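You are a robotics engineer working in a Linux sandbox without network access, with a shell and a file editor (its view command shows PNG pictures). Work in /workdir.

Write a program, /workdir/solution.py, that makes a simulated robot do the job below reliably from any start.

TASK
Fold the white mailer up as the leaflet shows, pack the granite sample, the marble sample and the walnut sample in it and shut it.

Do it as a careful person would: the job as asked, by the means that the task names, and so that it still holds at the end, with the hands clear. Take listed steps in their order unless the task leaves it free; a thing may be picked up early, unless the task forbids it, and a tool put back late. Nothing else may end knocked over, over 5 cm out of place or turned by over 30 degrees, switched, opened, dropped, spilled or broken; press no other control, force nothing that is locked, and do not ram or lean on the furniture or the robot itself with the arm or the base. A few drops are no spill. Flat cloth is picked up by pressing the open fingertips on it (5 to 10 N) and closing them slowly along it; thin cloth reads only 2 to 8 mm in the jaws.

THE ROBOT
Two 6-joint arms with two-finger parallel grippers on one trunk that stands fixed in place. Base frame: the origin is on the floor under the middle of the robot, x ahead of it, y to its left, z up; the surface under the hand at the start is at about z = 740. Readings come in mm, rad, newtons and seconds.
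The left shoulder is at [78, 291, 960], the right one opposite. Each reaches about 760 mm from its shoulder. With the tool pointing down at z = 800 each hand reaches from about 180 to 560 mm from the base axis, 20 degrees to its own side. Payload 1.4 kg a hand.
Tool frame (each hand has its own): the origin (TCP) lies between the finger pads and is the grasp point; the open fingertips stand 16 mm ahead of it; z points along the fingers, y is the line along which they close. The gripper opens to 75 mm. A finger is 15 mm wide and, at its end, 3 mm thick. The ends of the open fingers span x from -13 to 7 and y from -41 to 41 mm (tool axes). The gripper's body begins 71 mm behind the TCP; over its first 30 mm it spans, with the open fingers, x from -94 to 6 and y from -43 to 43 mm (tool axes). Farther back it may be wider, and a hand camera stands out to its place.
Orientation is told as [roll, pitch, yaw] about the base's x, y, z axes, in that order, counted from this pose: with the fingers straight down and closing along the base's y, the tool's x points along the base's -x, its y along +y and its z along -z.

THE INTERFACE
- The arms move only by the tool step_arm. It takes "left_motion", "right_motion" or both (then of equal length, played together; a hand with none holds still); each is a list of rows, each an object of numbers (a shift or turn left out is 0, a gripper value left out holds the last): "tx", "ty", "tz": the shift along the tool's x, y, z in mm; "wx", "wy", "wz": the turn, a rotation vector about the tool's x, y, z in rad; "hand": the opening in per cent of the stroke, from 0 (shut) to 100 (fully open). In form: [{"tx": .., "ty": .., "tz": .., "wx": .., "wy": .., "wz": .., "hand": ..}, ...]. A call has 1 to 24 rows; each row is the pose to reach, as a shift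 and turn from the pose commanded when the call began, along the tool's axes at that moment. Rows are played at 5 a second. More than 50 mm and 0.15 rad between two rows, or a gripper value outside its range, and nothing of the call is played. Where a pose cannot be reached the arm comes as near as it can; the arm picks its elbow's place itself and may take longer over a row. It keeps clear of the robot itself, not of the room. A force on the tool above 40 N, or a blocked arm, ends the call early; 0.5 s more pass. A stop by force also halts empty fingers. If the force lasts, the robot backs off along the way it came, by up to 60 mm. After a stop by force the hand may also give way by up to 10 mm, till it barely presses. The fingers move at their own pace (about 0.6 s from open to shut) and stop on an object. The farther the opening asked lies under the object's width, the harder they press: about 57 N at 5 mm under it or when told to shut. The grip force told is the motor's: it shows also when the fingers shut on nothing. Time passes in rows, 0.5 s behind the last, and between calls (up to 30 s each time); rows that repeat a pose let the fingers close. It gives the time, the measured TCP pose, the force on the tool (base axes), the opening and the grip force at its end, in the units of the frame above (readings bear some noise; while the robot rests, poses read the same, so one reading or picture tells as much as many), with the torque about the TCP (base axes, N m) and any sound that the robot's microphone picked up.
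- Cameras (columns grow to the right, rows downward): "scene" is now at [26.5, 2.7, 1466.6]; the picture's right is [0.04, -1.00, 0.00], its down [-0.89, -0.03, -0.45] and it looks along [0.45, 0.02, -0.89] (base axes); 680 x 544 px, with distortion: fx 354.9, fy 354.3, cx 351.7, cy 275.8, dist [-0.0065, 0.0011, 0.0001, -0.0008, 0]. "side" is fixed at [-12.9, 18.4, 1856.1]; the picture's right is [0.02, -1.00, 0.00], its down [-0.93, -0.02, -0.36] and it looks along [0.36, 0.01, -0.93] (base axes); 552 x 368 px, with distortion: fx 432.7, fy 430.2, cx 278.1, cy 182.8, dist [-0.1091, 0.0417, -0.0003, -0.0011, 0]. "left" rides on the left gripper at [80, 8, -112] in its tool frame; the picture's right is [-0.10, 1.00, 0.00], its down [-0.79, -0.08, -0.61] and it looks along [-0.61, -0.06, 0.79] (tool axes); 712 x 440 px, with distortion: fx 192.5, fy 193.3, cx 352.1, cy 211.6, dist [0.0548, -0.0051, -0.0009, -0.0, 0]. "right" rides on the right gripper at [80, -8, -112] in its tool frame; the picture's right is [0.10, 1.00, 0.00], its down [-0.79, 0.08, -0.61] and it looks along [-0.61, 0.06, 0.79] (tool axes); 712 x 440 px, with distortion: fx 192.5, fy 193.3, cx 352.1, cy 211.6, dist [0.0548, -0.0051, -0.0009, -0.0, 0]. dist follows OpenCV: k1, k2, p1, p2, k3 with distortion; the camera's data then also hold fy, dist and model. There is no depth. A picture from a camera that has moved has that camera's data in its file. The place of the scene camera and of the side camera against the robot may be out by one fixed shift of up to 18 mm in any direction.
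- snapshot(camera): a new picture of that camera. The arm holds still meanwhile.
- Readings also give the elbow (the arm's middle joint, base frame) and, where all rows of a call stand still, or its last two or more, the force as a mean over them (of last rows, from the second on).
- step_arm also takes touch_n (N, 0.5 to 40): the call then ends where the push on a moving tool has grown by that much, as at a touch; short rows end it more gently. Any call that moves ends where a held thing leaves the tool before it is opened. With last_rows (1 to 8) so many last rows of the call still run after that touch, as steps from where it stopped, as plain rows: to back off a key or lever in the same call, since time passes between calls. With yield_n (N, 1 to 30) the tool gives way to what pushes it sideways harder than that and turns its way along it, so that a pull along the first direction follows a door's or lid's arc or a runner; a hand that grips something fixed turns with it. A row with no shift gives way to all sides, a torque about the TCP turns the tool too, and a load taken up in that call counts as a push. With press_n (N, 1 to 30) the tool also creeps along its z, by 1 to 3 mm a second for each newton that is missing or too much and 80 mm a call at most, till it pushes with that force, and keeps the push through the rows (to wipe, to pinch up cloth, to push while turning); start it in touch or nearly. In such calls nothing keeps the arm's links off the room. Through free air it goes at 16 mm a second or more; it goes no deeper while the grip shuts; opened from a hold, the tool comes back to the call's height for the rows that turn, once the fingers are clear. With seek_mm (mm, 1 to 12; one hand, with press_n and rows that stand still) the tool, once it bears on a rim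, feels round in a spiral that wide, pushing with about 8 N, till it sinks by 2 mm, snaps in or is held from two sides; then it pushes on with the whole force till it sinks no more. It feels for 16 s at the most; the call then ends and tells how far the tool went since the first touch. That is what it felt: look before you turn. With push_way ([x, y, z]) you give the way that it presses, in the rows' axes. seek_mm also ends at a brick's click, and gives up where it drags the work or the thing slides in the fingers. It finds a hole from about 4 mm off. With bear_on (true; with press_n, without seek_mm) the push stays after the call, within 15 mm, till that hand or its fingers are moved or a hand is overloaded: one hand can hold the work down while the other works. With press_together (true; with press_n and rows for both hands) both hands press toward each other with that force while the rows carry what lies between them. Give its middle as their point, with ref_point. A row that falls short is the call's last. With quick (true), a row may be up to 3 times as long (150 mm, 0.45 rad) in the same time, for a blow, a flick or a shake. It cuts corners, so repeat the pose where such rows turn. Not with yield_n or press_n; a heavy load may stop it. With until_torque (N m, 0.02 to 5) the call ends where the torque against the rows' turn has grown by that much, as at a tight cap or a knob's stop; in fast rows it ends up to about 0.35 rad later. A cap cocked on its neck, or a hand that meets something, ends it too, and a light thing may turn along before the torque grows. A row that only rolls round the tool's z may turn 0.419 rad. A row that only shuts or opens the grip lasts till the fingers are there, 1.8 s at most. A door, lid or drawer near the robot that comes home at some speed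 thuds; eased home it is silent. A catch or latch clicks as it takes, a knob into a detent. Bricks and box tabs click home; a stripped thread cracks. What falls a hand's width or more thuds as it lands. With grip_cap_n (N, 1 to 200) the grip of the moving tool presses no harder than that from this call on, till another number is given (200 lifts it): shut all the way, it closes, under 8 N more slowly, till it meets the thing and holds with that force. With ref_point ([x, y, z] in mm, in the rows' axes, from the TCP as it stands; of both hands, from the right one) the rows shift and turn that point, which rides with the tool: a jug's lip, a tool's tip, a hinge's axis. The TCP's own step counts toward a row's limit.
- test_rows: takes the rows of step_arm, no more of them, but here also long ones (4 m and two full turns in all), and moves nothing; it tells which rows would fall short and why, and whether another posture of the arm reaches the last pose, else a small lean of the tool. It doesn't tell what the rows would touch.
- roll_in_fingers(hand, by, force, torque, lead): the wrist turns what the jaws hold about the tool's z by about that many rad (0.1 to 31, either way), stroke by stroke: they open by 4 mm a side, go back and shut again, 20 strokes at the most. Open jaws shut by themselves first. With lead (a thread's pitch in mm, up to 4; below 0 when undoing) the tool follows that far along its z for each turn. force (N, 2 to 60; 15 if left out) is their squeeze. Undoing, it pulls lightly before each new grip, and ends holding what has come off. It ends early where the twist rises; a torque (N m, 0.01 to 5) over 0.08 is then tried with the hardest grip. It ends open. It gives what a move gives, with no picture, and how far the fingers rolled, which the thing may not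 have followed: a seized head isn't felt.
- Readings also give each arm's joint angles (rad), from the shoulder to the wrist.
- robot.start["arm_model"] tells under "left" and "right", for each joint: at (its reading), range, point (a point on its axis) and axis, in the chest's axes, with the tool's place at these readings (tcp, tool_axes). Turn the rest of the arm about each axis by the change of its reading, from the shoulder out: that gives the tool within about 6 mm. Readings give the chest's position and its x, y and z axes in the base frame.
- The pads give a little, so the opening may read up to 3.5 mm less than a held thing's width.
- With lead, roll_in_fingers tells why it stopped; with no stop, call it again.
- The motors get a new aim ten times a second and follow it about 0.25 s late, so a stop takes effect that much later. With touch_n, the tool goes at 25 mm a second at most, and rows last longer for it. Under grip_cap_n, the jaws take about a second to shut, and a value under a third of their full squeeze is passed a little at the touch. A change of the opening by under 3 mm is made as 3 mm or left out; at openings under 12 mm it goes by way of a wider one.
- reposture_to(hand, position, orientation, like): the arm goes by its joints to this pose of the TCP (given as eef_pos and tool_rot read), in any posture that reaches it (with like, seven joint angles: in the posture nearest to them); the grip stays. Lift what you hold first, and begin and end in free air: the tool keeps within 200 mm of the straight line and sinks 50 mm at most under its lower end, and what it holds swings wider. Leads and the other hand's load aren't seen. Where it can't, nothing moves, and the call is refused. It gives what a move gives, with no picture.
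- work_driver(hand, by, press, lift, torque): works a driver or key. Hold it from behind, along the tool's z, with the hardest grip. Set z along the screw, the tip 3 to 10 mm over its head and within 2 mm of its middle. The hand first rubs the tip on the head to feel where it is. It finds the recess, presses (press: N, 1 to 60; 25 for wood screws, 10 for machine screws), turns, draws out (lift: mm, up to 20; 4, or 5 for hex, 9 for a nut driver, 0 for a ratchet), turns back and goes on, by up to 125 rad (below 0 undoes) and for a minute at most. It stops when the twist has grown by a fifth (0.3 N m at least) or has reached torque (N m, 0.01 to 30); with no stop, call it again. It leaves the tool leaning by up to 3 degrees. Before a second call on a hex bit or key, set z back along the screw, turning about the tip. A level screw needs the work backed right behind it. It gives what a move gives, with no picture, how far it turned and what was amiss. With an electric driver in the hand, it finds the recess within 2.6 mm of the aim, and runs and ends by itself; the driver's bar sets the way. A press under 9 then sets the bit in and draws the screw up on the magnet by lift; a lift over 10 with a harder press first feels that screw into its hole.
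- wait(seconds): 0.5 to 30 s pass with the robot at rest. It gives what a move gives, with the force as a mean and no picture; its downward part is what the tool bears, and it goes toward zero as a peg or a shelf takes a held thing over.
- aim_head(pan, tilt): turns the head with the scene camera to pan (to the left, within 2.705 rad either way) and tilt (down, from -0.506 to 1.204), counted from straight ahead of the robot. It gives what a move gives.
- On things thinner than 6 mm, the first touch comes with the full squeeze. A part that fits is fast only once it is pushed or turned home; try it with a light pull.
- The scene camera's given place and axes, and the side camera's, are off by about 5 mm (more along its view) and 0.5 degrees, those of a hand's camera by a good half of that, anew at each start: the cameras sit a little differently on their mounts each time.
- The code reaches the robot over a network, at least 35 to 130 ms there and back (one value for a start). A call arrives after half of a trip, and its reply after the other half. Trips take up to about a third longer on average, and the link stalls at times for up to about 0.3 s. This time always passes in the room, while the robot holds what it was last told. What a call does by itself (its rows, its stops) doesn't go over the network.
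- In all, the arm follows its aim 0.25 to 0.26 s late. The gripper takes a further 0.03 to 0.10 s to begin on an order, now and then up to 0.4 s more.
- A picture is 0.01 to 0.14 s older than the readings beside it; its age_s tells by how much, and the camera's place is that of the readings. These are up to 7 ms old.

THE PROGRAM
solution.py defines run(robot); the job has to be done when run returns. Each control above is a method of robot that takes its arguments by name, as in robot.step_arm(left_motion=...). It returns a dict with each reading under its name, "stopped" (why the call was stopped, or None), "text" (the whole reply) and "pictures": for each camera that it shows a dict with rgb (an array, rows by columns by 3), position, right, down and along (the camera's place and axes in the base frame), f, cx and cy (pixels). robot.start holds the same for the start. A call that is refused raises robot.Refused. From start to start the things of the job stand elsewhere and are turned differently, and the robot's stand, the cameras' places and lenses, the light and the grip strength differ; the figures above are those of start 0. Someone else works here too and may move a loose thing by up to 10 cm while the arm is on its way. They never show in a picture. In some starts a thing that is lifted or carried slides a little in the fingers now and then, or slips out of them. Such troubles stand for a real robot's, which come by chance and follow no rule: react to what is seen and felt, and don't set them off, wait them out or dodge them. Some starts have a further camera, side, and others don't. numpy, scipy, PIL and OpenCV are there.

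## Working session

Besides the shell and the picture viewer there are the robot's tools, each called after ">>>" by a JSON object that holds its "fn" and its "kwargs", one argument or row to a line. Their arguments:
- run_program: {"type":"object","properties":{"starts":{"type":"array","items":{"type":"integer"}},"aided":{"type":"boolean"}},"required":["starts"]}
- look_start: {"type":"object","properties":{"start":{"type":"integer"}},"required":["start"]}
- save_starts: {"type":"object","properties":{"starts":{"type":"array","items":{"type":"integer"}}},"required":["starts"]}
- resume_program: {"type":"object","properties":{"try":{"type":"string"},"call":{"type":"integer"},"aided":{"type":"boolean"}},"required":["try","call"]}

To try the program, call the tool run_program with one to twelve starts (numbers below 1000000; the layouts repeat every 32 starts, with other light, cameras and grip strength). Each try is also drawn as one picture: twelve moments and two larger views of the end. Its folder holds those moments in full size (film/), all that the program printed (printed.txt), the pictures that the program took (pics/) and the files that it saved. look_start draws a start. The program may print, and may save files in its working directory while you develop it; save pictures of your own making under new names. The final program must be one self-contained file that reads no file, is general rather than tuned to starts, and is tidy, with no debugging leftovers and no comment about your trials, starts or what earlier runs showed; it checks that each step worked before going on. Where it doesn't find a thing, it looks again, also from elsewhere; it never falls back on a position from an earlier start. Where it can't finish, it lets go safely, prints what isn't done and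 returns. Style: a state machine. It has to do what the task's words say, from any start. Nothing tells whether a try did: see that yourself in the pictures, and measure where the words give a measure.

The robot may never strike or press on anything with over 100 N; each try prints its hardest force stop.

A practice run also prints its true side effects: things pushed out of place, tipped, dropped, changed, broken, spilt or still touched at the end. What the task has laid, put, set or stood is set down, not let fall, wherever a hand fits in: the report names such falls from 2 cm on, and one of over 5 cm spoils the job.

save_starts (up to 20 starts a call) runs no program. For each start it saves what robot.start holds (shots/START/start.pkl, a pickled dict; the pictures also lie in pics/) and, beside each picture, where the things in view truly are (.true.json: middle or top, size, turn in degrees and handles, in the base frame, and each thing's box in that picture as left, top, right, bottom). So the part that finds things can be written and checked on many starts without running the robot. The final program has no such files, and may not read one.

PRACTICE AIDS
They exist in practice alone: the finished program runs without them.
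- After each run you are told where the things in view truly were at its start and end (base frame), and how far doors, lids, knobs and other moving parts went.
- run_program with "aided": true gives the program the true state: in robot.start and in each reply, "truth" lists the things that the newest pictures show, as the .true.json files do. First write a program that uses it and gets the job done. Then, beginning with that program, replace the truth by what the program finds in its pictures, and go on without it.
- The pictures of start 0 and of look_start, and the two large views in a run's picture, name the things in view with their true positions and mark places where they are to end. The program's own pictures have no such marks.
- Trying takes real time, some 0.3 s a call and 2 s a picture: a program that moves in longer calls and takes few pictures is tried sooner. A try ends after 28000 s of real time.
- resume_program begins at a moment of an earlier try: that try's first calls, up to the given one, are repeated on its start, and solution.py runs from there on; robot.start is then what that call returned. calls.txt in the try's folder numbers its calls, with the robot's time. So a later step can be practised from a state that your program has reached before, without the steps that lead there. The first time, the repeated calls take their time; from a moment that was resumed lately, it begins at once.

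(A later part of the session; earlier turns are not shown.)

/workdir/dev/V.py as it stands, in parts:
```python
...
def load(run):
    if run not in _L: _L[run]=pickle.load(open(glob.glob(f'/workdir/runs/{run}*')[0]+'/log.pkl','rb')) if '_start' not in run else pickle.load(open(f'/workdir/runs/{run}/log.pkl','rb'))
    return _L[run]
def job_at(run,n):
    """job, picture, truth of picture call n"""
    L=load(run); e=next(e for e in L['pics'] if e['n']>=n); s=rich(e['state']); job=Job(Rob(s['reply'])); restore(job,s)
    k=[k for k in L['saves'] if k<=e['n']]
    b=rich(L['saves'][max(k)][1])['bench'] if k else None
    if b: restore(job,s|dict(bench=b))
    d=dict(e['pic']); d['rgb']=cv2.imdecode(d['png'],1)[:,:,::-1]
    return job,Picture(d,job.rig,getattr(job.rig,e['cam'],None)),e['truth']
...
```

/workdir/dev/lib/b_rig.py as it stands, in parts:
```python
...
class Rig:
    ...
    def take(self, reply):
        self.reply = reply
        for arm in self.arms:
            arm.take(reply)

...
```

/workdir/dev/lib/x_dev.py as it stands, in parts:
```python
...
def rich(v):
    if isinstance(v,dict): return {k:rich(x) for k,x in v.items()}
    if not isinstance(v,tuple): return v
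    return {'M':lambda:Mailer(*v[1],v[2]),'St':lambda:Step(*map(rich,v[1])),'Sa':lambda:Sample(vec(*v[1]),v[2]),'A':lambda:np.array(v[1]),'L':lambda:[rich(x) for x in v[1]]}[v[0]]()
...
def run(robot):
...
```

```bash
cd /workdir/dev; cat > sc.py <<'E'
# sc.py RUN...: all scoops in the logs
exec(open('/workdir/dev/V.py').read())
def scoops(run):
    L=load(run); T=[rich(t) for t in L['trace']]; saves=sorted(L['saves'])
    for i in range(3,len(T)-6):
        for k in(0,1):
            a=T[i+1][3][k][0]   # aim after call i
            if a is not None and abs(a.grip-28)<.1 and abs(a.push[2]+7)<.01 and np.abs(a.push[:2]).max()<.01:
                n=T[i][0]; name=L['saves'][max(s for s in saves if s<n)][0]
                job=job_at(run,max(e['n'] for e in L['pics'] if e['n']<=n))[0]; h=job.hands[k]; out=f'{run[-7:]} {n} {name[:6]}'
                ax=1 if 'front' in name else 0; sg=-1 if ax else 1; a0=(a.p-job.mailer.origin)@h.axes
                if abs(np.linalg.norm(T[i+2][3][k][0].push[:2])-7)<.01 and ax: continue
                for j in range(0,4):
                    job.rig.take(T[i+j][2]); p=h.place; F=h.arm.force@h.axes
                    out+=f' | {sg*(p-a0)[ax]+6:5.1f} {(p-a0)[2]:5.1f} F{sg*F[ax]:3.0f} {F[2]:3.0f}'
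                print(out)
for r in sys.argv[1:]:
    for d in sorted(glob.glob(f'/workdir/runs/{r}*/log.pkl')): scoops(d.split('/')[-2])
E
python3 sc.py 052 055 | sort -k3,4 -s
```

```text
_start0 117 front  |   7.4   0.2 F  1  10 |   1.1  -0.1 F 11  17 |  -6.2   1.7 F 10   0 | -10.2  22.9 F 14  -2
_start4 122 front  |   6.9  -0.5 F  1  12 |   1.8  -0.5 F 14  24 |  -5.1   1.6 F 11   3 |  -8.6  21.3 F 12  -4
_start0 140 front  |   7.6   0.9 F  0  16 |   2.1   0.7 F 16  23 |  -5.7   2.9 F 11   1 | -54.1  41.5 F -1  -2
_start0 183 front  |   7.4   0.8 F  2  14 |   2.0   0.6 F 17  19 |  -0.6   2.2 F  2   2 |  -5.0   3.1 F  0   2
_start0 212 front  |   7.0   0.6 F  2  16 |   1.6   0.4 F 18  24 |  -6.8   2.5 F 16   4 | -10.5  23.8 F 12  -3
_start1 170 front  |   6.7   0.3 F  2  10 |   1.5  -0.1 F 13  20 |  -6.2   2.3 F 11   2 | -57.8  41.0 F  1  -2
_start1 213 front  |   6.4   0.3 F -0  14 |   1.0  -0.2 F 14  19 |  -2.0   1.3 F -1   1 |  -6.7   2.5 F  1   1
_start1 242 front  |   6.7   0.5 F -2   9 |   0.2  -0.0 F 17  21 |  -7.4   3.3 F 16   1 | -61.6  44.6 F  0  -1
_start1 287 front  |   7.0   0.4 F -0  11 |   0.8  -0.1 F 14  20 |  -8.3   3.0 F 15   0 | -12.3  24.1 F 12  -2
start13 248 front  |   6.5   0.6 F  1  11 |   0.5   0.1 F 17  22 |  -5.3   1.9 F 12   4 | -57.4  41.4 F -0  -2
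start13 292 front  |   6.3   0.7 F -1  10 |  -4.5   0.8 F 17  19 |  -5.5   2.5 F 16  -1 | -59.6  43.2 F -1  -2
start13 337 front  |   6.6   0.1 F  0  14 |   0.7  -0.1 F 19  28 |  -5.4   2.2 F 17   4 | -63.3  44.6 F -1  -1
start13 381 front  |   6.0   0.2 F  2  14 |   0.6  -0.1 F 18  25 |  -5.7   2.2 F 10   3 | -63.7  44.1 F -1  -0
start13 424 front  |   6.7   0.5 F -1  12 |  -4.1   0.9 F 17  16 |  -5.8   2.7 F 16   1 | -63.6  45.2 F -0  -2
start15 176 front  |   6.8   0.1 F  1  12 |   1.3  -0.4 F 16  20 |  -7.3   2.1 F 11   2 | -54.7  40.6 F  0  -2
start15 219 front  |   6.7  -0.1 F  2  12 |   1.3  -0.7 F 17  25 |  -6.9   2.1 F 11   6 | -53.6  37.5 F  0  -3
start15 260 front  |   6.7  -0.2 F  1  11 |   1.0  -0.4 F 18  23 |  -8.0   2.1 F 15   4 | -59.0  42.0 F  1  -0
start15 301 front  |   7.1   0.1 F -1  10 |   1.5  -0.4 F 18  25 |  -8.4   2.5 F 13   2 | -12.9  24.1 F 14  -1
start20 128 front  |   7.6   0.4 F -1  14 |   1.9  -0.1 F 17  23 |  -7.6   2.8 F 10   3 | -60.2  44.1 F  3   0
start20 170 front  |   8.1   0.6 F -1  12 |   1.9  -0.0 F 17  22 |  -7.1   2.8 F 15   2 | -10.8  24.2 F 12  -2
_start6 198 front  |   6.5   1.2 F -2   9 |   1.8   1.1 F 12  16 |  -4.4   2.9 F 16   1 |  -8.1  24.1 F 13  -4
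_start9 190 front  |   8.5   0.5 F -0  11 |   2.1   0.4 F 13  18 |  -7.5   3.5 F 16  -0 | -55.8  42.8 F  0  -1
_start9 235 front  |   8.6   0.4 F  2  12 |   2.6   0.1 F 17  23 |  -9.8   3.6 F 15   1 | -60.3  44.4 F -1  -1
_start9 283 front  |   7.2   0.4 F  1  12 |   1.3   0.0 F 18  24 |  -8.5   4.0 F 18   2 | -12.3  23.3 F 13  -2
_start0 319 left s |   7.1   0.1 F -1  11 |   2.4  -0.3 F  8  13 |  -3.4   1.1 F  6   2 | -26.9  57.4 F  3   0
_start4 318 left s |   6.6   0.2 F -0   7 |   0.4  -0.0 F  8   8 |  -3.3   1.2 F  5   1 | -30.6  58.7 F  4   0
_start0 428 left s |   6.5   0.0 F  0  10 |   2.7  -0.8 F  8  16 |  -3.5   0.6 F  5   6 | -27.1  55.7 F  4   1
_start1 525 left s |   6.9  -1.1 F  0   9 |   2.7  -1.7 F  8  16 |  -2.6  -0.2 F  6   6 | -26.7  54.4 F  5   0
start15 513 left s |   6.8  -0.2 F  0  11 |   1.7  -0.5 F  9  13 |  -1.9   0.8 F  4   6 | -26.7  56.8 F  4   0
start20 427 left s |   7.1  -0.8 F  0   9 |   2.5  -1.5 F  8  14 |  -2.7   0.0 F  7   5 | -26.2  55.3 F  3   0
_start6 423 left s |   5.9  -1.1 F -1   8 |   1.7  -1.9 F  8  13 |  -4.4  -0.2 F  6   5 | -25.5  54.8 F  4  -1
_start9 538 left s |   7.5  -0.5 F -0  11 |   2.6  -0.8 F  6  13 |  -2.5   0.2 F  5   4 | -26.7  56.5 F  5  -0
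_start0 164 lift l |   6.9   0.5 F -1  10 |   0.2  -0.2 F  9  14 |  -6.0   4.5 F  9   3 | -13.1  30.1 F 11   2
_start4 166 lift l |   7.6   0.5 F -0  12 |  -0.0  -0.9 F 13  17 |  -6.4   2.1 F 10   4 | -15.4  32.2 F  7   3
_start0 264 lift l |   7.1   1.0 F -2  10 |   0.2  -0.4 F 11  14 |  -5.3   3.4 F  6   1 | -13.1  30.6 F  8  -0
_start1 359 lift l |   7.2  -0.2 F -1  12 |   0.3  -1.0 F 10  18 |  -5.6   1.9 F  9   6 | -12.1  27.1 F  9   1
start15 350 lift l |   6.9   0.3 F -0   7 |  -2.0  -0.8 F 10  12 |  -5.4   2.5 F  8   0 | -16.0  34.4 F 10   4
start20 240 lift l |   6.6   0.0 F  2  12 |   0.4  -0.7 F 10  19 |  -5.7   2.4 F 10   6 | -13.8  29.9 F 11   3
_start6 275 lift l |   7.4   1.5 F  0  11 |   0.2   0.6 F 11  17 |  -5.3   4.4 F  6   3 | -13.9  31.3 F  9   3
_start9 370 lift l |   6.5  -0.1 F  0  11 |   0.3  -0.1 F 10  18 |  -5.7   2.7 F 10   3 | -13.8  30.7 F  8   3
_start0 378 right  |   6.4  -0.8 F -0   9 |   2.2  -1.2 F  7  13 |  -3.6  -0.1 F  6   4 | -26.5  56.0 F  4   1
_start4 378 right  |   6.8  -0.2 F -0  11 |   2.3  -0.7 F  6  15 |  -3.4   0.5 F  5   5 | -26.9  56.8 F  4  -1
_start0 573 right  |   6.3  -1.0 F  0   7 |   2.6  -1.6 F  7  13 |  -3.7  -0.5 F  5   2 | -27.9  56.1 F  4   0
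_start1 622 right  |  -2.5   3.6 F -0   2 | -24.3   8.7 F -1  -2 | -27.7  13.1 F  0  -1 | -47.9  72.3 F  0  -1
_start1 636 right  |  -1.6   3.8 F -1   1 | -27.1  10.4 F  1  -2 | -31.7  15.9 F -0  -2 | -51.0  72.8 F -0  -1
_start1 672 right  |   6.8  -1.1 F -1   7 |   1.2  -1.5 F  7   9 |  -3.5  -0.5 F  6   4 | -26.2  55.9 F  4   0
start15 579 right  |  -7.4   2.9 F  1   9 | -25.7   4.8 F  1   0 | -31.3   9.2 F  0  -2 | -50.0  68.3 F  0  -2
start15 593 right  |  -7.5   2.7 F  1   9 | -30.5   6.1 F  0   2 | -35.3  11.0 F  1  -1 | -53.6  69.2 F  1  -0
start15 628 right  |   6.5  -1.4 F  0   6 |   2.5  -2.2 F  7  13 |  -3.5  -1.1 F  5   5 | -25.6  54.8 F  4   0
start20 487 right  |  -5.0   3.8 F  0   5 | -24.4   8.5 F -0   1 | -28.5  12.8 F  0  -1 | -48.3  71.5 F -0  -3
start20 501 right  |  -5.3   3.8 F  0   6 | -28.8   9.2 F -1  -2 | -33.4  14.6 F -0  -2 | -51.6  72.0 F  1  -1
start20 535 right  |   6.5  -0.7 F -0   9 |   3.0  -1.5 F  6  12 |  -3.8  -0.2 F  5   4 | -27.0  55.8 F  4   0
_start6 498 right  |   6.2  -0.4 F -0  12 |   2.2  -0.9 F  9  14 |  -4.1   0.4 F  4   5 | -27.2  56.7 F  4   0
_start9 619 right  |  -3.8   3.8 F -0   5 | -23.5   6.9 F  1  -2 | -28.1  12.7 F -0  -2 | -47.6  70.2 F  1  -2
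_start9 633 right  |  -4.0   3.9 F -0   6 | -27.7   8.7 F  1   1 | -32.0  13.0 F  0  -1 | -51.1  70.8 F  0  -1
_start9 666 right  |   7.4  -0.6 F -0   8 |   3.7  -1.4 F  7  12 |  -3.9  -0.1 F  4   2 | -28.5  57.5 F  4  -0
```

```bash
cd /workdir; wc -l dev/lib/*.py; ls
```

```text
   246 dev/lib/a_kin.py
   129 dev/lib/b_rig.py
   121 dev/lib/c_box.py
   331 dev/lib/d_see.py
   120 dev/lib/e_bench.py
   557 dev/lib/f_fold.py
   280 dev/lib/g_carry.py
   250 dev/lib/h_job.py
   108 dev/lib/x_dev.py
  2142 total
__pycache__
dev
pics
runs
shots
solution.py
start0
view
```

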